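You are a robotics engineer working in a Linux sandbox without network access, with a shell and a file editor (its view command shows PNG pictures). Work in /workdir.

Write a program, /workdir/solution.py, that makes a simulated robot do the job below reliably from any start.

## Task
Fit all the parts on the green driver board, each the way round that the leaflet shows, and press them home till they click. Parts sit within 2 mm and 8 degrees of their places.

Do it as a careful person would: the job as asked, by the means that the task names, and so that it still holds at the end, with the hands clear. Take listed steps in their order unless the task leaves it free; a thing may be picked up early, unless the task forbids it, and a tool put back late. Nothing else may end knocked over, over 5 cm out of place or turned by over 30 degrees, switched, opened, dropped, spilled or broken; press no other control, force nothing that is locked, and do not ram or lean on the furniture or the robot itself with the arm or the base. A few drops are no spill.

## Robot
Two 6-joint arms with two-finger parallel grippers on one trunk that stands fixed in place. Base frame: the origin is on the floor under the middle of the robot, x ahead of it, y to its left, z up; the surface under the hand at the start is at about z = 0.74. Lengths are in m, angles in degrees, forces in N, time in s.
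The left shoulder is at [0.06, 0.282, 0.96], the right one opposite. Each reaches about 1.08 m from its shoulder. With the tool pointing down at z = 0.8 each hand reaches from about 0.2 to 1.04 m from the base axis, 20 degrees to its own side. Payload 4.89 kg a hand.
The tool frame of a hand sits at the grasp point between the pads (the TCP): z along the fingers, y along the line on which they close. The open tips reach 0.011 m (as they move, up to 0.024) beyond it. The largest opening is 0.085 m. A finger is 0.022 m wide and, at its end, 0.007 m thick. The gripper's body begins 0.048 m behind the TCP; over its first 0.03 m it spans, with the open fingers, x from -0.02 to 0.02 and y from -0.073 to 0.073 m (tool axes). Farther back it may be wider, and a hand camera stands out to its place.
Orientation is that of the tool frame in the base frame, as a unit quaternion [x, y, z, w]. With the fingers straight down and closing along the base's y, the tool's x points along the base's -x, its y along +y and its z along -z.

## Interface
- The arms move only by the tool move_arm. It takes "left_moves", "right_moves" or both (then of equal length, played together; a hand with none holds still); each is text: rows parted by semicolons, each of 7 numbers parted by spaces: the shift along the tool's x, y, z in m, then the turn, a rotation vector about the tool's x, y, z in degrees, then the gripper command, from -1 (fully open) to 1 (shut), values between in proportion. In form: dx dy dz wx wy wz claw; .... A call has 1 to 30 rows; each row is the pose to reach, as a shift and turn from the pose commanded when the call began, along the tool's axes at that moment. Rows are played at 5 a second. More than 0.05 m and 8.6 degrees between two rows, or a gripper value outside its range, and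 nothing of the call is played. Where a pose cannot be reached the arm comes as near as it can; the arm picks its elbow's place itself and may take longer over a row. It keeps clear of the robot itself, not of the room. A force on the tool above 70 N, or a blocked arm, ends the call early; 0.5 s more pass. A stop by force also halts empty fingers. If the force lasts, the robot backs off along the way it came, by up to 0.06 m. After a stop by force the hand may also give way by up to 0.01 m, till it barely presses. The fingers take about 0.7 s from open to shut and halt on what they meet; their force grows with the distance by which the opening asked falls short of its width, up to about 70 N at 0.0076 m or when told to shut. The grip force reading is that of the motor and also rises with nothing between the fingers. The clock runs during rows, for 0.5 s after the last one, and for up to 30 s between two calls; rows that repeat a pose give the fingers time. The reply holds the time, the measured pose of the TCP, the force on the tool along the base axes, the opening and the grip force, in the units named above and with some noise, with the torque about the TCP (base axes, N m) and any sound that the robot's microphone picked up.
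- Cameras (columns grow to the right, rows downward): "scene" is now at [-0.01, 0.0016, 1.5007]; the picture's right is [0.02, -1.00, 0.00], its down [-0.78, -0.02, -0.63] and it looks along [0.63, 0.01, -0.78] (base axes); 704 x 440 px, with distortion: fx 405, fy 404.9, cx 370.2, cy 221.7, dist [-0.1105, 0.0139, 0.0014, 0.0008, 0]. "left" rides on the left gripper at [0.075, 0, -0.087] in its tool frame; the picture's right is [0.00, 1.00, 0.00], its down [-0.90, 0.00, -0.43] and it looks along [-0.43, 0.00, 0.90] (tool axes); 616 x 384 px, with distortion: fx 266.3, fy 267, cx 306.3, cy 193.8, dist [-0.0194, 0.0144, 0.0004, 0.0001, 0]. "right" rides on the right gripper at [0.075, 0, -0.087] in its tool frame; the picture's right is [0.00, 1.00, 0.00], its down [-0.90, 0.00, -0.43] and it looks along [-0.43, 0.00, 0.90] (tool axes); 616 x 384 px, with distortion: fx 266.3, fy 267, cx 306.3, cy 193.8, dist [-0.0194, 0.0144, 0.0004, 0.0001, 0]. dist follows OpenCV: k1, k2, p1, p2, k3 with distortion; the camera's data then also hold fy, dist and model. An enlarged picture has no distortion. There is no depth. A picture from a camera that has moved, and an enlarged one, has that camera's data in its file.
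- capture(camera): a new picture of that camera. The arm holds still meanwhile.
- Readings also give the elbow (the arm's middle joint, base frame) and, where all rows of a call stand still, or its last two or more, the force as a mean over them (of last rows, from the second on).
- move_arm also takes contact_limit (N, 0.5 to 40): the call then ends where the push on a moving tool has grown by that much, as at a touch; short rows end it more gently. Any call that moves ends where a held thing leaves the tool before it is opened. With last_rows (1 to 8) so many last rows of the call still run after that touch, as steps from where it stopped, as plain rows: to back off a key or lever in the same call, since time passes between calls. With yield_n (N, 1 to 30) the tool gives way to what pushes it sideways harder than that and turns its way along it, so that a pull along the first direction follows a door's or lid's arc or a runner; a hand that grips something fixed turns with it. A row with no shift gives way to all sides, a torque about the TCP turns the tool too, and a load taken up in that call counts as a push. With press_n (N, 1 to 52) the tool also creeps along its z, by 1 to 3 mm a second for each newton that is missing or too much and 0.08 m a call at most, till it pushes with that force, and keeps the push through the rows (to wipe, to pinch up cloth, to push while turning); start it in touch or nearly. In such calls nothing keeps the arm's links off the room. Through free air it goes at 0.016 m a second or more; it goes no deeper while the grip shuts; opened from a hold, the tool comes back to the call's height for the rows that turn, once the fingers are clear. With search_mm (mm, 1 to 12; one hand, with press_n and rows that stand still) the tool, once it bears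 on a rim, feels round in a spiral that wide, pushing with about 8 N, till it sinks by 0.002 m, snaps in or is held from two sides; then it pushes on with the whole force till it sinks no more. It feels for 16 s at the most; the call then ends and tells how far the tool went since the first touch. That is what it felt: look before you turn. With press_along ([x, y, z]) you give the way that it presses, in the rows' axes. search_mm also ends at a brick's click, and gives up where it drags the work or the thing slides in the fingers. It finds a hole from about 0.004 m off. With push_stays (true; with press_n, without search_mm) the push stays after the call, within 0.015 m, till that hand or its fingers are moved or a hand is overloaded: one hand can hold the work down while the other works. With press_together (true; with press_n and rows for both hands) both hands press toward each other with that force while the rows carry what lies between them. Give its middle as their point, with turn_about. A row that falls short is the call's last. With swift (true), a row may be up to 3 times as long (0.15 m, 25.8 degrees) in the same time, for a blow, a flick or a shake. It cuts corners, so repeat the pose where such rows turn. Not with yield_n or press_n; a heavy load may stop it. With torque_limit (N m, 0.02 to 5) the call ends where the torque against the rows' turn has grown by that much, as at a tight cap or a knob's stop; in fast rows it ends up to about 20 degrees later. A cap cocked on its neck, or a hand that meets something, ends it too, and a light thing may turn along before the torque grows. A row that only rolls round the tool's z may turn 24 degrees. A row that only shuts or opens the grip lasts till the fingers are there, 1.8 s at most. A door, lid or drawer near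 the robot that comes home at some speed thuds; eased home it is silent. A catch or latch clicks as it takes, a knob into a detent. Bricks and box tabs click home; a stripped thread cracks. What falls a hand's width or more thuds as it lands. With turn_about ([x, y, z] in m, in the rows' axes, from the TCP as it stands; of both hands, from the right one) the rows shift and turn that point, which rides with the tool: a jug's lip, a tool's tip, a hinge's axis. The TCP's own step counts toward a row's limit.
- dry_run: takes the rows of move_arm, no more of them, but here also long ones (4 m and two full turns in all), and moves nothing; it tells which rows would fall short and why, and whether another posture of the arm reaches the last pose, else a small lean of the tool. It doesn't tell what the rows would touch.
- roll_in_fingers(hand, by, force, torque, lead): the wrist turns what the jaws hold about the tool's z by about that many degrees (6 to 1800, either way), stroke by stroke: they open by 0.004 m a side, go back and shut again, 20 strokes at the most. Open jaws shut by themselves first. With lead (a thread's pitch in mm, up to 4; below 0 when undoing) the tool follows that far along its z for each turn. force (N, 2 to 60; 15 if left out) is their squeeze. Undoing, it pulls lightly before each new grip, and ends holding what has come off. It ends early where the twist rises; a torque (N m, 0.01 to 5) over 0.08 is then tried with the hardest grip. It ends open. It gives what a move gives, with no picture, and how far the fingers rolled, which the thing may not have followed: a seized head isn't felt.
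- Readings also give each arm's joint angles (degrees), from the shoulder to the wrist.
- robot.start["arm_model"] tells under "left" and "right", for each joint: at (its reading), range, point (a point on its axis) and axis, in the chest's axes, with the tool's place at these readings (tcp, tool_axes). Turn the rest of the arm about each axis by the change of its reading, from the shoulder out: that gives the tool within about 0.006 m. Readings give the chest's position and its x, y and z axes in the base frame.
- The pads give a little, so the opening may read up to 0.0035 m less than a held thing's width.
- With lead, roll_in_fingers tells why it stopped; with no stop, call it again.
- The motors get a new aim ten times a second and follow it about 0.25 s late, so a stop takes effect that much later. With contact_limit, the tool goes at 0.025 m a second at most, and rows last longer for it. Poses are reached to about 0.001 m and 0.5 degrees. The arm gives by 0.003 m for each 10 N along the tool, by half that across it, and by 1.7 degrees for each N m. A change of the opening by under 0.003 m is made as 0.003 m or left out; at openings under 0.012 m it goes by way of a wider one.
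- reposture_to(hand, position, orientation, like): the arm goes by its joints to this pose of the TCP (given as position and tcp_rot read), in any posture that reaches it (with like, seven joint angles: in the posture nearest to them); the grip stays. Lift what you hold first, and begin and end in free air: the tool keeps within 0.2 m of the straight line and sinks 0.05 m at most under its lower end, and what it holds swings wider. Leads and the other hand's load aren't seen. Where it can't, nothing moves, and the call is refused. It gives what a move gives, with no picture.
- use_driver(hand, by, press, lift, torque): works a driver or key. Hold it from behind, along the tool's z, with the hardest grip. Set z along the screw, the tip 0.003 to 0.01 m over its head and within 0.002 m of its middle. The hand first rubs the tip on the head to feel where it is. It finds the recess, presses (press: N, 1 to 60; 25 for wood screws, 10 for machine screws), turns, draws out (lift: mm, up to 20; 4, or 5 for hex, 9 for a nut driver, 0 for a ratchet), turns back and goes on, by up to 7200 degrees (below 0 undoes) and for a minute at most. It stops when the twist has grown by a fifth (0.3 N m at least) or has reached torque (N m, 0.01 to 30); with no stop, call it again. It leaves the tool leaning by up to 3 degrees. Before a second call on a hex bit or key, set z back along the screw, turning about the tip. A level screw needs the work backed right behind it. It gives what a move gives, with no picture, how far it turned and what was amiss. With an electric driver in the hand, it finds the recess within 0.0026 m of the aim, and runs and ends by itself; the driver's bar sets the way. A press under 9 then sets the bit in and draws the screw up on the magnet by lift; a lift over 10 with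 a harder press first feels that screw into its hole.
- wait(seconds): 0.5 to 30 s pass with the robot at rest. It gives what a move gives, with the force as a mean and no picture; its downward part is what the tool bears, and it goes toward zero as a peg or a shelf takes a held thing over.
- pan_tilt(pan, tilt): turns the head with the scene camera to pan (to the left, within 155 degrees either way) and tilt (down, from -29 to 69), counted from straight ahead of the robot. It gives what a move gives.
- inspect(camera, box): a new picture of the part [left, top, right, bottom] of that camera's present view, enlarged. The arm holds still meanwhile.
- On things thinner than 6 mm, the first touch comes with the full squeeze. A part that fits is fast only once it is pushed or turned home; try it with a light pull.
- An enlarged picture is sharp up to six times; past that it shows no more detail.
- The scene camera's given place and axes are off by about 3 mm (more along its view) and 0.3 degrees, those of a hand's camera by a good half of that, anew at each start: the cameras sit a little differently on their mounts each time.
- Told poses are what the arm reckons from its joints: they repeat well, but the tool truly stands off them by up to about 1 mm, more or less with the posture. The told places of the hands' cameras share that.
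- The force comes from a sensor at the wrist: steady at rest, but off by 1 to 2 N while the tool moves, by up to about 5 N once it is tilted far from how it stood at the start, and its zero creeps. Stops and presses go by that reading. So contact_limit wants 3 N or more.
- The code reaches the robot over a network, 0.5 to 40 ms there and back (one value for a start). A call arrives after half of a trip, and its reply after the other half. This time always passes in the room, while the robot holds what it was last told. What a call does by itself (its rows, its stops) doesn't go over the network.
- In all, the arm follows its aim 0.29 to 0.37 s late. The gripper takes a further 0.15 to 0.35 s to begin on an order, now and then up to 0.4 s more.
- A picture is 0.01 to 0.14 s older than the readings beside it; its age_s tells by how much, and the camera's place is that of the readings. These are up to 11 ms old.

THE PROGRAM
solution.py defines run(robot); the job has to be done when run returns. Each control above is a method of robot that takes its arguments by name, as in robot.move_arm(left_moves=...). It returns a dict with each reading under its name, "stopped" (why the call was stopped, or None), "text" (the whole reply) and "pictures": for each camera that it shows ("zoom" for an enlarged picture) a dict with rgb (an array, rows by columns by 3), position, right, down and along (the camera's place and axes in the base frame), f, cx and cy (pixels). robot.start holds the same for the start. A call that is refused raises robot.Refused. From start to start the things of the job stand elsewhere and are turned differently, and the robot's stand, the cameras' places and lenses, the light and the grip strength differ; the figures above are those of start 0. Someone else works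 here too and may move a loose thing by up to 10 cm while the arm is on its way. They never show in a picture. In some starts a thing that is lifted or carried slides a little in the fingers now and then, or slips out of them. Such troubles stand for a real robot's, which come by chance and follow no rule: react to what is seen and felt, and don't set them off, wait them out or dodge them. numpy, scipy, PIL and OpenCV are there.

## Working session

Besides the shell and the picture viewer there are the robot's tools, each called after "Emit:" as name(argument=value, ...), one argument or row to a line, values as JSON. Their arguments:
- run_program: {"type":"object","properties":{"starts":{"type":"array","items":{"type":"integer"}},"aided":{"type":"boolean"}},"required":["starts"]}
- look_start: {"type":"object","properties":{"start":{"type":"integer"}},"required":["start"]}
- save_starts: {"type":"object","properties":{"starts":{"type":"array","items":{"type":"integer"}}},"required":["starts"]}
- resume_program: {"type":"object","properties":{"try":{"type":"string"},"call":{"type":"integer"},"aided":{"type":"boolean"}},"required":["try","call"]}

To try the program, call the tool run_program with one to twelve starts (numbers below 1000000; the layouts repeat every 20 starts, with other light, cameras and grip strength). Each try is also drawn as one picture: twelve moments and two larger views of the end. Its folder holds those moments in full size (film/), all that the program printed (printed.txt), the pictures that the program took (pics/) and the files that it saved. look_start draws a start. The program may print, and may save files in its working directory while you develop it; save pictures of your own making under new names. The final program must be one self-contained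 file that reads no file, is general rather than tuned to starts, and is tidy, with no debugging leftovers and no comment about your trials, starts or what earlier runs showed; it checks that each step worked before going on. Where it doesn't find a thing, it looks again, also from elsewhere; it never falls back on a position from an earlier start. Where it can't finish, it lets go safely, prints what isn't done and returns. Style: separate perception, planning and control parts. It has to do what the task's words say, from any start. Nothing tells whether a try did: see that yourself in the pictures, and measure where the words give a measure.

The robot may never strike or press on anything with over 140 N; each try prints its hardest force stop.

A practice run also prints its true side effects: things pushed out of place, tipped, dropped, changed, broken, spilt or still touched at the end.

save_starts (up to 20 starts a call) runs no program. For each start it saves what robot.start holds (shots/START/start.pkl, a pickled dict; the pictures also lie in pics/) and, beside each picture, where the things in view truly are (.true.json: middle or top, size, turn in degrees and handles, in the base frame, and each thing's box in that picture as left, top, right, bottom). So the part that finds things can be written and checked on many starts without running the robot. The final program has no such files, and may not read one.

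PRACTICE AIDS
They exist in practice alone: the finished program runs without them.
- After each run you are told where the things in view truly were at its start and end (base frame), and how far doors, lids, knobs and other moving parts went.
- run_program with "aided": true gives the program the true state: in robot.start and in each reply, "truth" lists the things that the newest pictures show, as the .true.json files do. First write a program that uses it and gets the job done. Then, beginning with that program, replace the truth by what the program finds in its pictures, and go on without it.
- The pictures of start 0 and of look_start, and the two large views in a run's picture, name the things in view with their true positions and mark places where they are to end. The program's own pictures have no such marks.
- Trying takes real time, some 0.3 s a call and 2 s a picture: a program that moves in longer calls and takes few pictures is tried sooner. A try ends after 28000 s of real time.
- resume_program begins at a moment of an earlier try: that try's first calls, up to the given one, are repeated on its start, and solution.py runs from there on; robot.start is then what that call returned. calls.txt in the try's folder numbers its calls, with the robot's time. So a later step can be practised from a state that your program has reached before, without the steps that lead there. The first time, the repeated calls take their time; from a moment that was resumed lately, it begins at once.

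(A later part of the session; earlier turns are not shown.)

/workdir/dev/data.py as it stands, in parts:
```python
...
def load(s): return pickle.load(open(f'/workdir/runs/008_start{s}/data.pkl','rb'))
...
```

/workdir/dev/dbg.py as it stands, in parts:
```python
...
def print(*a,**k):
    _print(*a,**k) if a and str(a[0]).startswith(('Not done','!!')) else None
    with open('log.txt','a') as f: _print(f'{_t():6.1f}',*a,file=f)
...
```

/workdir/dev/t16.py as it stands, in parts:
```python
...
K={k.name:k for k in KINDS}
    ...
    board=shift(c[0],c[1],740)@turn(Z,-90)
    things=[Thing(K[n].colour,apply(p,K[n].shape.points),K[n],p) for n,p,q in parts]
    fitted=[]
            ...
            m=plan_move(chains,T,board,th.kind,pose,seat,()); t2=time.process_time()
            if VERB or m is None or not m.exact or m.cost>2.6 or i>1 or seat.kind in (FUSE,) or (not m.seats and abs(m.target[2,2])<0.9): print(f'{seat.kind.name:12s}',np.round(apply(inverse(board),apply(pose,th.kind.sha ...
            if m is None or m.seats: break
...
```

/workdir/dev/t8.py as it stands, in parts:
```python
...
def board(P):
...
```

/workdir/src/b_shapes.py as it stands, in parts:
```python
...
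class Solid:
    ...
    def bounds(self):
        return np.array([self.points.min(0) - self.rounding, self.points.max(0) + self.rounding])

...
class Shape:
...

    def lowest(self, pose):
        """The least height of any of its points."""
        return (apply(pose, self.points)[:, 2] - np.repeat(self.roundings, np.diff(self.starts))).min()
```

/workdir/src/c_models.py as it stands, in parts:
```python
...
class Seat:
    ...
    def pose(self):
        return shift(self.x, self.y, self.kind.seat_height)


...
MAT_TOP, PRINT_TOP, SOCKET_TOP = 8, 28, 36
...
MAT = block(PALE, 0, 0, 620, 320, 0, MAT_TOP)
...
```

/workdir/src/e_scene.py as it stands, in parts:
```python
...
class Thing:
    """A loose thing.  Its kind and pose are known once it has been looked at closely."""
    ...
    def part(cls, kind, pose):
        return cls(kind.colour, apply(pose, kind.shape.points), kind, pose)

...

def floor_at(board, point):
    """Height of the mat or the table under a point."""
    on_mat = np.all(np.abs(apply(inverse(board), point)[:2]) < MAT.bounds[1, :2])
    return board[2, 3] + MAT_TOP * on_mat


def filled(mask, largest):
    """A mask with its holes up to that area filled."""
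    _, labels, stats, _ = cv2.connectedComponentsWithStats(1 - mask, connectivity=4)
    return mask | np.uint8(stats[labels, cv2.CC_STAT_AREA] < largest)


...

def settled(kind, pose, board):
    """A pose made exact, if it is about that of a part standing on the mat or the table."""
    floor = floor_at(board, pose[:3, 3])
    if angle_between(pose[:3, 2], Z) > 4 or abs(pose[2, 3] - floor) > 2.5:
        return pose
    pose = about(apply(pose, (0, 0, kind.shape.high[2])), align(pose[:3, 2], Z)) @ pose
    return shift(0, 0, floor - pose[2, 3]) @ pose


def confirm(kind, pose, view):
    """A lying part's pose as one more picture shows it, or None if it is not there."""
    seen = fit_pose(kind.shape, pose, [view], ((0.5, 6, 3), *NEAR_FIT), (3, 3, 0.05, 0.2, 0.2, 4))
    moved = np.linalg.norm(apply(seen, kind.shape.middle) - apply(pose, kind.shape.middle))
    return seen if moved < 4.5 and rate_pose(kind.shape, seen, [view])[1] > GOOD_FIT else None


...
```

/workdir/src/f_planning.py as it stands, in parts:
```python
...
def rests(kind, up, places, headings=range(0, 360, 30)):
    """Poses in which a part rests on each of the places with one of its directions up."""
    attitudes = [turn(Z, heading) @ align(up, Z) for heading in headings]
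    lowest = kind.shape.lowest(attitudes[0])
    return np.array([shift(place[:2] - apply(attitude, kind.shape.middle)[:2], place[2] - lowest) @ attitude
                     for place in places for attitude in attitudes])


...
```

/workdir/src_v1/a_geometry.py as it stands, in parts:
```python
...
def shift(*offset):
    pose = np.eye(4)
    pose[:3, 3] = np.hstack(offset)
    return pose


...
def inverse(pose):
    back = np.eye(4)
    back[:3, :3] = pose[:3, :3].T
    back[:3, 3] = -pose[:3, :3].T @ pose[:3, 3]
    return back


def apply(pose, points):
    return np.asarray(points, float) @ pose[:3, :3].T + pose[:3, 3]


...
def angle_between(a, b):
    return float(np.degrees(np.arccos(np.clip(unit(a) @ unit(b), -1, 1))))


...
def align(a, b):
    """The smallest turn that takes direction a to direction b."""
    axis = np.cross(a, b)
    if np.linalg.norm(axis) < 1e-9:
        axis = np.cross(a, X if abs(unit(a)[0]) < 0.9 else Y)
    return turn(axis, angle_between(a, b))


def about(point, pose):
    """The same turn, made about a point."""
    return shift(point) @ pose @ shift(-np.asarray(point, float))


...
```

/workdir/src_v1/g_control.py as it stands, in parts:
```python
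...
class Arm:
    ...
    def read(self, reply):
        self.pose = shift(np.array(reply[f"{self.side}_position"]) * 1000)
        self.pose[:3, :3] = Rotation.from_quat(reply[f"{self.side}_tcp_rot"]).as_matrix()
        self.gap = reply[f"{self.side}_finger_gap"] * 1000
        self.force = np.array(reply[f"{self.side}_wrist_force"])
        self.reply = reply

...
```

```bash
cd /workdir; python - <<'E'
p='src/e_scene.py'; s=open(p).read()
a=s.index('def floor_at'); b=s.index('def filled')
s=s[:a]+'''def floor_at(board, points):
    """Height of the mat or the table under some points."""
    on_mat = np.all(np.abs(apply(inverse(board), points)[..., :2]) < MAT.bounds[1, :2] - 1.5, axis=-1)
    return board[2, 3] + MAT_TOP * on_mat


'''+s[b:]
a=s.index('def settled'); b=s.index('def confirm')
s=s[:a]+'''def settled(kind, pose, board):
    """A pose brought down or up onto the mat or the table if it is near them, and plumb if it is nearly so."""
    middle = apply(pose, kind.shape.middle)
    plumb = about(middle, align(pose[:3, 2], Z)) @ pose if angle_between(pose[:3, 2], Z) < 3 else pose
    points = kind.shape.undersides(plumb)
    room = (points[:, 2] - floor_at(board, points)).min()
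    return shift(-room * Z) @ plumb if -4 < room < 2 else pose


'''+s[b:]
open(p,'w').write(s)
p='src/b_shapes.py'; s=open(p).read()
a=s.index('    def lowest')
s=s[:a]+'''    def undersides(self, pose):
        """Its points at a pose, each lowered by its solid's rounding."""
        return apply(pose, self.points) - np.outer(np.repeat(self.roundings, np.diff(self.starts)), Z)
'''
open(p,'w').write(s)
p='src/f_planning.py'; s=open(p).read()
s=s.replace("kind.shape.lowest(attitudes[0])","kind.shape.undersides(attitudes[0])[:, 2].min()")
open(p,'w').write(s)
s=open('dev/t16.py').read()
s=s.replace("things=[Thing(K[n].colour,apply(p,K[n].shape.points),K[n],p) for n,p,q in parts]","things=[Thing.part(K[n],settled(K[n],p,board)) for n,p,q in parts]").replace("m.cost>2.6","m.cost>4")
open('dev/t16.py','w').write(s)
E
cd dev; python t16.py 1 4 7 8 10 12 13 15 17 18 | sed 's/np.float64//g; s/array//; s/  */ /g' | cut -c1-170
```

```text
start 1 [660. 105. 767.]
controller [ 19. -187. 7.] low 0.0 up [-0.1 -0.21 -0.97] ('left', 'table', (23.2), 'PINCH', 'lean', 0, 0, ([-0.1 , -0.21, -0.97]), (1.38), 'tipz', (12.1)) 0.1 0.6
controller [ 70. -265. 7.] low 0.0 up [-0.1 -0.21 -0.97] ('left', 'table', (21.4), 'PINCH', 'lean', 0, 0, ([-0.1 , -0.21, -0.97]), (1.18), 'tipz', (13.1)) 0.1 0.2
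controller [ 70. -265. 7.] low 0.0 up [-0.1 -0.21 -0.97] ('left', 'table', (21.4), 'PINCH', 'lean', 0, 0, ([-0.1 , -0.21, -0.97]), (1.18), 'tipz', (13.1)) 0.0 0.2
controller [ 70. -265. 7.] low 0.0 up [-0.1 -0.21 -0.97] ('left', 'table', (21.4), 'PINCH', 'lean', 0, 0, ([-0.1 , -0.21, -0.97]), (1.18), 'tipz', (13.1)) 0.0 0.2
controller [ 70. -265. 7.] low 0.0 up [-0.1 -0.21 -0.97] ('left', 'table', (21.4), 'PINCH', 'lean', 0, 0, ([-0.1 , -0.21, -0.97]), (1.18), 'tipz', (13.1)) 0.0 0.2
driver [155. 121. 16.] low 8.0 up [ 0.96 0.03 -0.28] ('right', 'table', 20.6, '', 'lean', 31, 63, ([0.21, 0. , 0.98]), (4.29), 'tipz', (9.9)) 0.0 0.4
driver [185. 77. 16.] low 8.0 up [ 0.97 0.01 -0.26] ('right', 'table', 20.6, '', 'lean', 30, 29, ([ 0.96, 0. , -0.28]), (2.08), 'tipz', (11.2)) 0.0 0.3
driver [ 140. -215. 12.] low 8.0 up [0.21 0. 0.98] ('right', 'seat', 8.8, '', 'lean', 12, 0, ([0., 0., 1.]), (0.65), 'tipz', (12.9)) 0.1 0.1
relay [-126. 115. 16.] low 8.0 up [ 1. 0. -0.] ('left', 'table', 19, '', 'lean', 0, 0, ([1., 0., 0.]), (0.77), 'tipz', (16.2)) 0.0 0.8
relay [-140. -215. 12.] low 8.0 up [0. 0. 1.] ('left', 'seat', 15.6, '', 'lean', 0, 0, ([0., 0., 1.]), (0.46), 'tipz', (9.3)) 0.0 0.2
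fuse [-263. 126. 10.] low 8.0 up [0.02 1. 0.04] ('left', 'seat', 18.5, '', 'lean', 58, 30, ([0., 0., 1.]), (3.61), 'tipz', (7.5)) 0.0 0.2
orange plug [-190. 131. 9.] low 3.9 up [ 1. -0. 0.01] ('left', 'table', 12, '', 'lean', 1, 0, ([1., 0., 0.]), (2.3), 'tipz', (20.4)) 0.0 0.4
orange plug [-140. -265. 10.] low 3.9 up [0. 0. 1.] ('left', 'seat', 10, '', 'lean', 0, 0, ([0., 0., 1.]), (0.81), 'tipz', (6.4)) 0.0 0.1
start 4 [760. 5. 767.]
controller [-174. -184. 7.] low 0.0 up [-0.11 -0.11 -0.99] ('left', 'table', (19.1), 'PINCH', 'lean', 0, 0, ([-0.11, -0.11, -0.99]), (1.71), 'tipz', (12.2)) 0.0 0.3
controller [-210. -215. 7.] low 0.0 up [-0.11 -0.11 -0.99] ('left', 'table', (19.7), 'PINCH', 'lean', 0, 0, ([-0.11, -0.11, -0.99]), (1.02), 'tipz', (13.2)) 0.0 0.3
controller [-210. -215. 7.] low 0.0 up [-0.11 -0.11 -0.99] ('left', 'table', (19.7), 'PINCH', 'lean', 0, 0, ([-0.11, -0.11, -0.99]), (1.02), 'tipz', (13.2)) 0.0 0.3
controller [-210. -215. 7.] low 0.0 up [-0.11 -0.11 -0.99] ('left', 'table', (19.7), 'PINCH', 'lean', 0, 0, ([-0.11, -0.11, -0.99]), (1.02), 'tipz', (13.2)) 0.1 0.3
controller [-210. -215. 7.] low 0.0 up [-0.11 -0.11 -0.99] ('left', 'table', (19.7), 'PINCH', 'lean', 0, 0, ([-0.11, -0.11, -0.99]), (1.02), 'tipz', (13.2)) 0.0 0.3
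driver [ 69. 113. 15.] low 8.0 up [ 0.96 -0.01 -0.28] ('right', 'table', 20.6, '', 'lean', 4, 4, ([ 0.96, 0. , -0.28]), (0.82), 'tipz', (10.4)) 0.0 0.6
driver [ 70. -215. 12.] low 8.0 up [0.21 0. 0.98] ('right', 'seat', 8.8, '', 'lean', 12, 0, ([0., 0., 1.]), (0.52), 'tipz', (12.9)) 0.0 0.1
driver [125. 134. 18.] low 10.9 up [ 0.96 0.01 -0.27] ('right', 'table', 20.6, '', 'lean', 4, 4, ([ 0.96, 0. , -0.28]), (0.81), 'tipz', (10.4)) 0.0 0.5
driver [ 140. -215. 12.] low 10.9 up [0.21 0. 0.98] ('right', 'seat', 8.8, '', 'lean', 12, 0, ([0., 0., 1.]), (0.5), 'tipz', (12.9)) 0.0 0.1
driver [292. -10. 16.] low 8.0 up [ 0.96 -0.03 -0.27] ('right', 'table', 20.6, '', 'lean', 2, 1, ([ 0.96, 0. , -0.28]), (0.68), 'tipz', (9.9)) 0.0 0.4
driver [ 280. -215. 12.] low 8.0 up [0.21 0. 0.98] ('right', 'seat', 8.8, '', 'lean', 12, 0, ([0., 0., 1.]), (0.62), 'tipz', (12.9)) 0.0 0.1
relay [-228. 67. 16.] low 8.0 up [ 1. 0. -0.] ('left', 'table', 19, '', 'lean', 0, 0, ([1., 0., 0.]), (0.72), 'tipz', (16.2)) 0.0 0.7
relay [-210. -215. 12.] low 8.0 up [0. 0. 1.] ('left', 'seat', 15.6, '', 'lean', 0, 0, ([0., 0., 1.]), (0.52), 'tipz', (9.3)) 0.0 0.2
relay [-147. 48. 19.] low 10.3 up [-1. -0.08 -0.01] ('left', 'table', 19, '', 'lean', 5, 0, ([-1., 0., 0.]), (0.71), 'tipz', (16.2)) 0.0 0.6
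relay [-140. -215. 12.] low 10.3 up [0. 0. 1.] ('left', 'seat', 15.6, '', 'lean', 0, 0, ([0., 0., 1.]), (0.44), 'tipz', (9.3)) 0.0 0.2
fuse [-265. -46. 10.] low 8.0 up [-0.02 1. 0.03] ('left', 'seat', 18.5, '', 'lean', 43, 45, ([0., 0., 1.]), (3.83), 'tipz', (5.6)) 0.0 0.0
orange plug [-52. 107. 14.] low 8.0 up [ 0.99 -0.14 -0.02] ('left', 'table', 12, '', 'lean', 14, 10, ([1., 0., 0.]), (1.62), 'tipz', (10.2)) 0.0 0.4
orange plug [ -70. -215. 10.] low 8.0 up [0. 0. 1.] ('left', 'seat', 10, '', 'lean', 0, 0, ([0., 0., 1.]), (0.43), 'tipz', (6.4)) 0.0 0.1
start 7 [660. 105. 767.]
missing controller
driver [144. 102. 15.] low 8.0 up [ 0.96 -0. -0.27] ('right', 'table', 20.6, '', 'lean', 31, 63, ([0.21, 0. , 0.98]), (4.24), 'tipz', (9.9)) 0.0 0.1
driver [276. 103. 16.] low 8.0 up [ 0.96 -0.06 -0.28] ('right', 'table', 20.6, '', 'lean', 32, 63, ([0.21, 0. , 0.98]), (4.1), 'tipz', (9.9)) 0.0 0.1
driver [188. -24. 15.] low 8.0 up [ 0.96 -0. -0.28] ('right', 'table', 20.6, '', 'lean', 31, 63, ([0.21, 0. , 0.98]), (4.5), 'tipz', (9.9)) 0.0 0.1
relay [-268. 115. 16.] low 8.0 up [ 1. -0. -0.02] ('left', 'table', (26.0), 'PINCH', 'lean', 0, 0, ([ 1. , -0. , -0.02]), (1.68), 'tipz', (12.0)) 0.0 0.8
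relay [-210. -215. 8.] low 8.0 up [ 1. -0. -0.02] ('left', 'table', 19, '', 'lean', 1, 0, ([1., 0., 0.]), (0.53), 'tipz', (16.2)) 0.0 0.7
relay [-210. -215. 8.] low 8.0 up [1. 0. 0.] ('left', 'table', 19, '', 'lean', 40, 50, ([0., 0., 1.]), (1.55), 'tipz', (13.4)) 0.0 0.1
relay [-210. -215. 12.] low 8.0 up [0. 0. 1.] ('left', 'seat', 15.6, '', 'lean', 0, 0, ([0., 0., 1.]), (0.44), 'tipz', (9.3)) 0.0 0.2
fuse [-234. 82. 10.] low 8.0 up [-0.02 -1. 0.03] ('left', 'table', 18.5, '', 'lean', 2, 3, ([ 0. , -1. , 0.05]), (1.19), 'tipz', (15.8)) 0.0 1.2
fuse [-210. -215. 2.] low 8.0 up [ 0. -1. 0.05] ('left', 'seat', 18.5, '', 'lean', 57, 30, ([0., 0., 1.]), (3.21), 'tipz', (7.0)) 0.0 0.0
green plug [ 33. 130. 14.] low 8.0 up [0.02 1. 0.01] ('left', 'table', 15, '', 'lean', 1, 0, ([0., 1., 0.]), (0.52), 'tipz', (12.4)) 0.0 0.6
green plug [ 0. -215. 10.] low 8.0 up [0. 0. 1.] ('left', 'seat', 15, '', 'lean', 0, 0, ([0., 0., 1.]), (0.56), 'tipz', (6.4)) 0.0 0.1
orange plug [-71. 117. 13.] low 8.0 up [ 1. 0.02 -0.02] ('left', 'table', 12, '', 'lean', 1, 0, ([1., 0., 0.]), (0.83), 'tipz', (14.4)) 0.0 0.3
orange plug [ 0. -215. 10.] low 8.0 up [0. 0. 1.] ('left', 'seat', 10, '', 'lean', 0, 0, ([0., 0., 1.]), (0.48), 'tipz', (6.4)) 0.0 0.1
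start 8 [710. 105. 767.]
driver [267. 148. 15.] low 8.0 up [ 0.96 -0.01 -0.29] ('right', 'table', 20.6, '', 'lean', 32, 63, ([0.21, 0. , 0.98]), (4.05), 'tipz', (9.9)) 0.0 0.1
relay [-286. 90. 16.] low 8.0 up [ 1. 0. -0.05] ('left', 'table', (26.9), 'PINCH', 'lean', 0, 0, ([ 1. , 0. , -0.05]), (1.69), 'tipz', (12.3)) 0.0 0.4
relay [-280. -215. 8.] low 8.0 up [ 1. 0. -0.05] ('left', 'table', 19, '', 'lean', 3, 0, ([1., 0., 0.]), (0.48), 'tipz', (16.2)) 0.0 0.7
relay [-280. -215. 8.] low 8.0 up [1. 0. 0.] ('left', 'table', 19, '', 'lean', 45, 45, ([0., 0., 1.]), (1.63), 'tipz', (14.1)) 0.0 0.3
relay [-280. -215. 12.] low 8.0 up [0. 0. 1.] ('left', 'seat', 15.6, '', 'lean', 0, 0, ([0., 0., 1.]), (0.52), 'tipz', (9.3)) 0.0 0.2
fuse [-229. 75. 10.] low 8.0 up [0.02 1. 0.03] ('left', 'seat', 18.5, '', 'lean', 48, 40, ([0., 0., 1.]), (3.73), 'tipz', (6.2)) 0.0 0.0
green plug [ 22. 110. 16.] low 10.2 up [ 0. 1. -0.01] ('left', 'table', 15, '', 'lean', 1, 0, ([0., 1., 0.]), (0.46), 'tipz', (12.4)) 0.0 0.6
green plug [ 70. -215. 10.] low 10.2 up [0. 0. 1.] ('left', 'seat', 15, '', 'lean', 0, 0, ([0., 0., 1.]), (0.63), 'tipz', (6.4)) 0.0 0.1
green plug [212. 103. 14.] low 8.0 up [-0.01 1. 0.03] ('right', 'table', 15, '', 'lean', 2, 0, ([0., 1., 0.]), (0.48), 'tipz', (12.4)) 0.0 0.7
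green plug [ 280. -215. 10.] low 8.0 up [0. 0. 1.] ('right', 'seat', 15, '', 'lean', 0, 0, ([0., 0., 1.]), (0.62), 'tipz', (6.4)) 0.0 0.1
start 10 [760. -45. 767.]
driver [152. 32. 17.] low 8.0 up [ 0.94 0.19 -0.3 ] ('right', 'table', 20.6, '', 'lean', 11, 4, ([ 0.96, 0. , -0.28]), (1.02), 'tipz', (15.7)) 0.0 0.4
driver [ 140. -215. 12.] low 8.0 up [0.21 0. 0.98] ('right', 'seat', 8.8, '', 'lean', 12, 0, ([0., 0., 1.]), (0.61), 'tipz', (12.9)) 0.0 0.1
driver [203. -7. 15.] low 8.0 up [ 0.96 -0. -0.28] ('right', 'table', 20.6, '', 'lean', 31, 63, ([0.21, 0. , 0.98]), (4.29), 'tipz', (9.9)) 0.0 0.1
driver [236. -49. 18.] low 8.0 up [ 0.89 0.34 -0.29] ('right', 'table', 20.6, '', 'lean', 20, 4, ([ 0.96, 0. , -0.28]), (1.15), 'tipz', (9.4)) 0.0 0.4
driver [ 210. -215. 12.] low 8.0 up [0.21 0. 0.98] ('right', 'seat', 8.8, '', 'lean', 12, 0, ([0., 0., 1.]), (0.61), 'tipz', (12.9)) 0.0 0.1
relay [ 41. 135. 16.] low 8.0 up [-1. -0.01 -0.03] ('right', 'table', 19, '', 'lean', 14, 15, ([-1., 0., 0.]), (1.33), 'tipz', (17.2)) 0.0 0.5
relay [ 70. -215. 12.] low 8.0 up [0. 0. 1.] ('right', 'seat', 15.6, '', 'lean', 0, 0, ([0., 0., 1.]), (0.42), 'tipz', (9.3)) 0.0 0.2
fuse [-301. 17. 13.] low 10.3 up [-0.09 -0.99 0.13] ('left', 'table', (22.0), 'PINCH', 'lean', 0, 0, ([-0.09, -0.99, 0.13]), (1.49), 'tipz', (9.1)) 0.0 0.1
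fuse [-280. -215. 3.] low 10.3 up [-0.09 -0.99 0.13] ('left', 'seat', 18.5, '', 'lean', 28, 55, ([0., 0., 1.]), (3.45), 'tipz', (6.9)) 0.0 0.0
green plug [272. 37. 14.] low 8.0 up [ 0. 1. -0.03] ('right', 'table', (22.7), 'PINCH', 'lean', 0, 0, ([ 0. , 1. , -0.03]), (1.45), 'tipz', (9.8)) 0.0 0.4
green plug [ 280. -215. 10.] low 8.0 up [0. 0. 1.] ('right', 'seat', 15, '', 'lean', 0, 0, ([0., 0., 1.]), (0.61), 'tipz', (6.4)) 0.0 0.1
green plug [208. 132. 14.] low 8.0 up [0.01 1. 0.01] ('right', 'table', 15, '', 'lean', 1, 0, ([0., 1., 0.]), (0.5), 'tipz', (12.4)) 0.0 0.5
green plug [ 280. -215. 10.] low 8.0 up [0. 0. 1.] ('right', 'seat', 15, '', 'lean', 0, 0, ([0., 0., 1.]), (0.58), 'tipz', (6.4)) 0.0 0.1
start 12 [610. 105. 767.]
driver [157. 22. 15.] low 8.0 up [ 0.95 -0. -0.3 ] ('right', 'table', 20.6, '', 'lean', 32, 63, ([0.21, 0. , 0.98]), (4.09), 'tipz', (9.9)) 0.0 0.1
relay [-277. 82. 16.] low 8.0 up [ 1. 0. -0.02] ('left', 'table', 19, '', 'lean', 29, 30, ([1., 0., 0.]), (1.35), 'tipz', (17.2)) 0.0 0.3
relay [-210. -215. 12.] low 8.0 up [0. 0. 1.] ('left', 'seat', 15.6, '', 'lean', 0, 0, ([0., 0., 1.]), (1.41), 'tipz', (9.3)) 0.0 0.2
fuse [-317. -63. 6.] low 0.0 up [ 0.47 -0.88 0.01] ('left', 'table', (20.3), 'PINCH', 'lean', 0, 0, ([ 0.47, -0.88, 0.01]), (3.62), 'tipz', (8.7)) 0.0 0.1
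fuse [ 70. -215. 6.] low 0.0 up [ 0.47 -0.88 0.01] ('left', 'table', (18.9), 'PINCH', 'lean', 0, 0, ([ 0.47, -0.88, 0.01]), (1.06), 'tipz', (9.2)) 0.0 0.1
fuse [ 70. -215. 6.] low 0.0 up [ 0.47 -0.88 0.01] ('left', 'table', (18.9), 'PINCH', 'lean', 0, 0, ([ 0.47, -0.88, 0.01]), (1.06), 'tipz', (9.2)) 0.0 0.2
fuse [ 70. -215. 6.] low 0.0 up [ 0.47 -0.88 0.01] ('left', 'table', (18.9), 'PINCH', 'lean', 0, 0, ([ 0.47, -0.88, 0.01]), (1.06), 'tipz', (9.2)) 0.0 0.2
fuse [ 70. -215. 6.] low 0.0 up [ 0.47 -0.88 0.01] ('left', 'table', (18.9), 'PINCH', 'lean', 0, 0, ([ 0.47, -0.88, 0.01]), (1.06), 'tipz', (9.2)) 0.0 0.2
green plug [218. 128. 14.] low 8.0 up [-0. 1. -0.04] ('right', 'table', 15, '', 'lean', 18, 20, ([0., 1., 0.]), (0.84), 'tipz', (15.0)) 0.0 0.3
green plug [ 70. -215. 10.] low 8.0 up [0. 0. 1.] ('left', 'seat', 15, '', 'lean', 0, 0, ([0., 0., 1.]), (0.56), 'tipz', (6.4)) 0.0 0.1
orange plug [-214. 129. 13.] low 8.0 up [ 1. -0.07 0.02] ('left', 'table', 12, '', 'lean', 4, 0, ([1., 0., 0.]), (0.91), 'tipz', (12.4)) 0.0 0.6
orange plug [ 70. -215. 10.] low 8.0 up [0. 0. 1.] ('left', 'seat', 10, '', 'lean', 0, 0, ([0., 0., 1.]), (0.5), 'tipz', (6.4)) 0.0 0.1
start 13 [660. 5. 767.]
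controller [ -2. -164. -3.] low -15.0 up [0.37 0.01 0.93] None 0.0 0.2
driver [116. 113. 16.] low 8.0 up [ 0.96 0.03 -0.28] ('right', 'table', 20.6, '', 'lean', 31, 63, ([0.21, 0. , 0.98]), (4.3), 'tipz', (9.9)) 0.0 0.1
driver [252. 140. 19.] low 11.1 up [ 0.96 -0. -0.3 ] ('right', 'table', 20.6, '', 'lean', 32, 63, ([0.21, 0. , 0.98]), (4.05), 'tipz', (9.9)) 0.0 0.2
driver [207. -65. 15.] low 8.0 up [ 0.96 0.01 -0.28] ('right', 'table', 20.6, '', 'lean', 31, 63, ([0.21, 0. , 0.98]), (4.27), 'tipz', (9.9)) 0.0 0.1
display [-286. -162. -3.] low -14.7 up [0.33 0.14 0.93] None 0.0 0.2
relay [-291. 83. 3.] low -6.2 up [-0.99 0.1 0.13] ('left', 'table', (23.8), 'PINCH', 'lean', 0, 0, ([-0.99, 0.1 , 0.13]), (3.26), 'tipz', (13.1)) 0.0 0.2
relay [-280. -215. 9.] low -6.2 up [-0.99 0.1 0.13] ('left', 'table', 19, '', 'lean', 10, 0, ([-1., 0., 0.]), (0.62), 'tipz', (16.2)) 0.0 1.7
relay [-280. -215. 8.] low -6.2 up [-1. 0. 0.] ('left', 'table', 19, '', 'lean', 45, 45, ([0., 0., 1.]), (1.64), 'tipz', (14.1)) 0.0 0.2
relay [-280. -215. 12.] low -6.2 up [0. 0. 1.] ('left', 'seat', 15.6, '', 'lean', 0, 0, ([0., 0., 1.]), (0.55), 'tipz', (9.3)) 0.0 0.2
relay [-135. 114. 2.] low -7.4 up [-0.99 -0.1 -0.03] None 0.0 0.1
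fuse [-241. 63. -5.] low -9.4 up [ 0.08 0.99 -0.1 ] None 0.0 0.1
green plug [214. 139. 15.] low 8.0 up [ 0.15 0.99 -0.06] ('right', 'table', 15, '', 'lean', 9, 0, ([0., 1., 0.]), (0.55), 'tipz', (12.4)) 0.0 1.0
green plug [ 140. -215. 10.] low 8.0 up [0. 0. 1.] ('right', 'seat', 15, '', 'lean', 0, 0, ([0., 0., 1.]), (0.55), 'tipz', (6.4)) 0.0 0.1
orange plug [-180. -65. -1.] low -7.1 up [ 0.99 -0.16 0.04] None 0.0 0.1
start 15 [660. 5. 767.]
driver [161. 31. 16.] low 8.0 up [ 0.96 -0.01 -0.28] ('right', 'table', 20.6, '', 'lean', 4, 4, ([ 0.96, 0. , -0.28]), (0.71), 'tipz', (10.4)) 0.0 0.7
driver [ 210. -215. 7.] low 8.0 up [ 0.96 0. -0.28] ('left', 'table', 20.6, '', 'lean', 31, 63, ([0.21, 0. , 0.98]), (4.21), 'tipz', (9.9)) 0.0 0.1
driver [ 70. -215. 12.] low 8.0 up [0.21 0. 0.98] ('right', 'seat', 8.8, '', 'lean', 12, 0, ([0., 0., 1.]), (0.5), 'tipz', (12.9)) 0.0 0.1
driver [ 96. 133. 16.] low 8.0 up [ 0.96 -0.02 -0.3 ] ('right', 'table', 20.6, '', 'lean', 32, 63, ([0.21, 0. , 0.98]), (4.26), 'tipz', (9.9)) 0.0 0.1
fuse [-318. -9. 6.] low 0.0 up [ 0.5 -0.86 0.07] None 0.0 0.1
start 17 [610. -45. 767.]
driver [ -6. 139. 16.] low 8.0 up [ 0.96 0.05 -0.29] ('right', 'table', 20.6, '', 'lean', 4, 4, ([ 0.96, 0. , -0.28]), (0.91), 'tipz', (10.3)) 0.0 0.4
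driver [ 0. -215. 12.] low 8.0 up [0.21 0. 0.98] ('right', 'seat', 8.8, '', 'lean', 12, 0, ([0., 0., 1.]), (0.49), 'tipz', (12.9)) 0.0 0.1
driver [174. -71. 5.] low -3.2 up [ 0.98 -0.01 -0.18] ('right', 'table', (21.9), 'PINCH', 'lean', 0, 0, ([ 0.98, -0.01, -0.18]), (2.41), 'tipz', (10.2)) 0.0 0.2
driver [ 140. -215. 12.] low -3.2 up [0.21 0. 0.98] ('right', 'seat', 8.8, '', 'lean', 12, 0, ([0., 0., 1.]), (0.46), 'tipz', (12.9)) 0.0 0.1
driver [286. 8. 5.] low -3.4 up [ 0.93 -0.01 -0.36] ('right', 'table', (22.0), 'PINCH', 'lean', 0, 0, ([ 0.93, -0.01, -0.36]), (2.19), 'tipz', (9.3)) 0.0 0.2
driver [ 140. -215. 12.] low -3.4 up [0.21 0. 0.98] ('right', 'seat', 8.8, '', 'lean', 12, 0, ([0., 0., 1.]), (0.57), 'tipz', (12.9)) 0.0 0.1
relay [-319. -21. 11.] low 0.0 up [ 0.94 -0.01 -0.34] ('left', 'table', 19, '', 'lean', 10, 30, ([1., 0., 0.]), (1.13), 'tipz', (19.5)) 0.0 0.8
relay [-210. -215. 12.] low 0.0 up [0. 0. 1.] ('left', 'seat', 15.6, '', 'lean', 0, 0, ([0., 0., 1.]), (0.46), 'tipz', (9.3)) 0.0 0.2
fuse [-276. 77. 10.] low 8.0 up [0. 1. 0.05] ('left', 'table', 18.5, '', 'lean', 2, 2, ([0. , 1. , 0.05]), (0.95), 'tipz', (13.6)) 0.0 0.5
fuse [-210. -215. 2.] low 8.0 up [0. 1. 0.05] ('left', 'seat', 18.5, '', 'lean', 42, 45, ([0., 0., 1.]), (3.73), 'tipz', (5.6)) 0.0 0.0
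green plug [200. -29. 2.] low -3.8 up [0. 1. 0.05] None 0.0 0.1
green plug [280. 94. 2.] low -4.4 up [-0.05 0.99 0.1 ] None 0.0 0.1
green plug [182. 84. 3.] low -3.9 up [-0.08 0.99 0.08] None 0.0 0.1
orange plug [-153. 132. 13.] low 8.0 up [ 1. 0.02 -0.01] ('left', 'table', 12, '', 'lean', 4, 5, ([1., 0., 0.]), (0.84), 'tipz', (12.7)) 0.0 0.5
orange plug [-140. -215. 10.] low 8.0 up [0. 0. 1.] ('left', 'seat', 10, '', 'lean', 0, 0, ([0., 0., 1.]), (0.42), 'tipz', (6.4)) 0.0 0.1
knob [ 184. -123. 6.] low -2.6 up [0.05 0.15 0.99] ('right', 'table', (17.8), 'PINCH', 'lean', 0, 0, ([0.05, 0.15, 0.99]), (1.83), 'tipz', (10.6)) 0.1 0.5
knob [ 268. -135. 6.] low -3.1 up [-0. 0.19 0.98] ('right', 'table', (17.8), 'PINCH', 'lean', 0, 0, ([-0. , 0.19, 0.98]), (1.8), 'tipz', (10.3)) 0.0 0.4
start 18 [610. 5. 767.]
driver [178. 27. 18.] low 11.0 up [ 0.96 -0. -0.29] ('right', 'table', 20.6, '', 'lean', 47, 48, ([0.21, 0. , 0.98]), (4.21), 'tipz', (7.6)) 0.0 0.2
driver [180. 128. 18.] low 10.6 up [ 0.96 0. -0.28] ('right', 'table', 20.6, '', 'lean', 6, 6, ([ 0.96, 0. , -0.28]), (0.9), 'tipz', (9.0)) 0.0 0.3
driver [ 210. -215. 12.] low 10.6 up [0.21 0. 0.98] ('right', 'seat', 8.8, '', 'lean', 12, 0, ([0., 0., 1.]), (0.58), 'tipz', (12.9)) 0.0 0.1
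relay [-281. 110. 16.] low 8.0 up [ 1. -0. -0.01] ('left', 'table', (25.8), 'PINCH', 'lean', 0, 0, ([ 1. , -0. , -0.01]), (1.67), 'tipz', (11.9)) 0.0 0.3
relay [ -70. -215. 12.] low 8.0 up [0. 0. 1.] ('left', 'seat', 15.6, '', 'lean', 0, 0, ([0., 0., 1.]), (0.4), 'tipz', (9.3)) 0.0 0.2
fuse [-247. 123. 11.] low 8.0 up [0.07 0.98 0.17] ('left', 'table', 18.5, '', 'lean', 6, 2, ([0. , 1. , 0.05]), (1.1), 'tipz', (15.6)) 0.0 0.6
fuse [-210. -215. 2.] low 8.0 up [0. 1. 0.05] ('left', 'seat', 18.5, '', 'lean', 57, 30, ([0., 0., 1.]), (3.27), 'tipz', (7.0)) 0.0 0.0
green plug [216. 124. 17.] low 10.5 up [ 0.01 1. -0.03] ('right', 'table', 15, '', 'lean', 2, 0, ([0., 1., 0.]), (0.46), 'tipz', (12.4)) 0.0 0.4
green plug [ 210. -215. 10.] low 10.5 up [0. 0. 1.] ('right', 'seat', 15, '', 'lean', 0, 0, ([0., 0., 1.]), (0.54), 'tipz', (6.4)) 0.0 0.1
```

```bash
cd /workdir/dev; python - <<'E'
import json,glob
for s in range(20):
    out=[]
    for f in glob.glob(f'../shots/{s}/pics/*.true.json'):
        t=json.load(open(f)); t=t if isinstance(t,list) else t['things']
        for x in t:
            if ('controller' in x['name'] or 'display' in x['name']) and x.get('tilt',0)>30: out.append((x['name'],x['centre'],x.get('tilt'),x.get('foot_top_z')))
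    if out: print(s,out[0])
E
ls ../runs/008_start4 | head -30; cat data.py; grep -n "data.pkl" -r *.py | head -5
```

```text
4 ('controller module', [0.576, 0.179, 0.746], 176, [0.737, 0.754])
calls.txt
data.pkl
film
film.png
pics
printed.txt
solution.py
import pickle,glob,re
def load(s): return pickle.load(open(f'/workdir/runs/008_start{s}/data.pkl','rb'))
STARTS=[1,4,7,8,10,12,13,15,17,18]
data.py:2:def load(s): return pickle.load(open(f'/workdir/runs/008_start{s}/data.pkl','rb'))
e5.py:46:    pickle.dump(dict(log=log,things=list(things.values())),open('data.pkl','wb'))
```

```bash
cd /workdir/dev; python - <<'E'
import json,glob
for s in range(20):
    out={}
    for f in glob.glob(f'../shots/{s}/pics/*.true.json'):
        t=json.load(open(f)); t=t if isinstance(t,list) else t['things']
        for x in t:
            if ('controller' in x['name'] or 'display' in x['name']): out[x['name'][:4]]=(x.get('tilt'),x.get('foot_top_z'))
    print(s,out)
E
ls ../runs/008_start4/pics | head -5; python - <<'E'
import pickle
d=pickle.load(open('/workdir/runs/008_start4/data.pkl','rb')); print(len(d['log'])); 
for l in d['log'][:20]: print([ (x if not isinstance(x,(dict,list)) else type(x)) for x in (l if not isinstance(l,dict) else l.keys())])
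E
```

```text
0 {'cont': (0, [0.748, 0.762]), 'disp': (0, [0.74, 0.752])}
1 {}
2 {'cont': (0, [0.748, 0.762]), 'disp': (0, [0.748, 0.76])}
3 {'cont': (0, [0.748, 0.762]), 'disp': (0, [0.74, 0.752])}
4 {'cont': (176, [0.737, 0.754]), 'disp': (0, [0.74, 0.752])}
5 {'cont': (0, [0.748, 0.762]), 'disp': (0, [0.748, 0.76])}
6 {'cont': (0, [0.748, 0.762]), 'disp': (0, [0.74, 0.752])}
7 {'cont': (0, [0.748, 0.762])}
8 {'cont': (0, [0.748, 0.762]), 'disp': (0, [0.748, 0.76])}
9 {'cont': (0, [0.748, 0.762]), 'disp': (0, [0.748, 0.76])}
10 {'cont': (0, [0.748, 0.762]), 'disp': (23, [0.738, 0.761])}
11 {'cont': (0, [0.748, 0.762]), 'disp': (23, [0.738, 0.761])}
12 {'cont': (0, [0.748, 0.762]), 'disp': (28, [0.739, 0.767])}
13 {'cont': (29, [0.736, 0.77]), 'disp': (28, [0.739, 0.767])}
14 {'cont': (0, [0.748, 0.762]), 'disp': (0, [0.748, 0.76])}
15 {'cont': (0, [0.748, 0.762]), 'disp': (19, [0.739, 0.76])}
16 {'cont': (0, [0.748, 0.762]), 'disp': (23, [0.738, 0.761])}
17 {'cont': (0, [0.748, 0.762])}
18 {'cont': (0, [0.748, 0.762])}
19 {'cont': (28, [0.736, 0.771]), 'disp': (0, [0.74, 0.752])}
000_left.json
000_left.png
000_right.json
000_right.png
000_scene.json
48
['tag', 'side', 'pic', 'p', 'R', 'gap']
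['tag', 'side', 'pic', 'p', 'R', 'gap']
['tag', 'side', 'pic', 'p', 'R', 'gap']
['tag', 'side', 'pic', 'p', 'R', 'gap']
['tag', 'side', 'pic', 'p', 'R', 'gap']
['tag', 'side', 'pic', 'p', 'R', 'gap']
['tag', 'side', 'pic', 'p', 'R', 'gap']
['tag', 'side', 'pic', 'p', 'R', 'gap']
['tag', 'side', 'pic', 'p', 'R', 'gap']
['tag', 'side', 'pic', 'p', 'R', 'gap']
['tag', 'side', 'pic', 'p', 'R', 'gap']
['tag', 'side', 'pic', 'p', 'R', 'gap']
['tag', 'side', 'pic', 'p', 'R', 'gap']
['tag', 'side', 'pic', 'p', 'R', 'gap']
['tag', 'side', 'pic', 'p', 'R', 'gap']
['tag', 'side', 'pic', 'p', 'R', 'gap']
['tag', 'side', 'pic', 'p', 'R', 'gap']
['tag', 'side', 'pic', 'p', 'R', 'gap']
['tag', 'side', 'pic', 'p', 'R', 'gap']
['tag', 'side', 'pic', 'p', 'R', 'gap']
```

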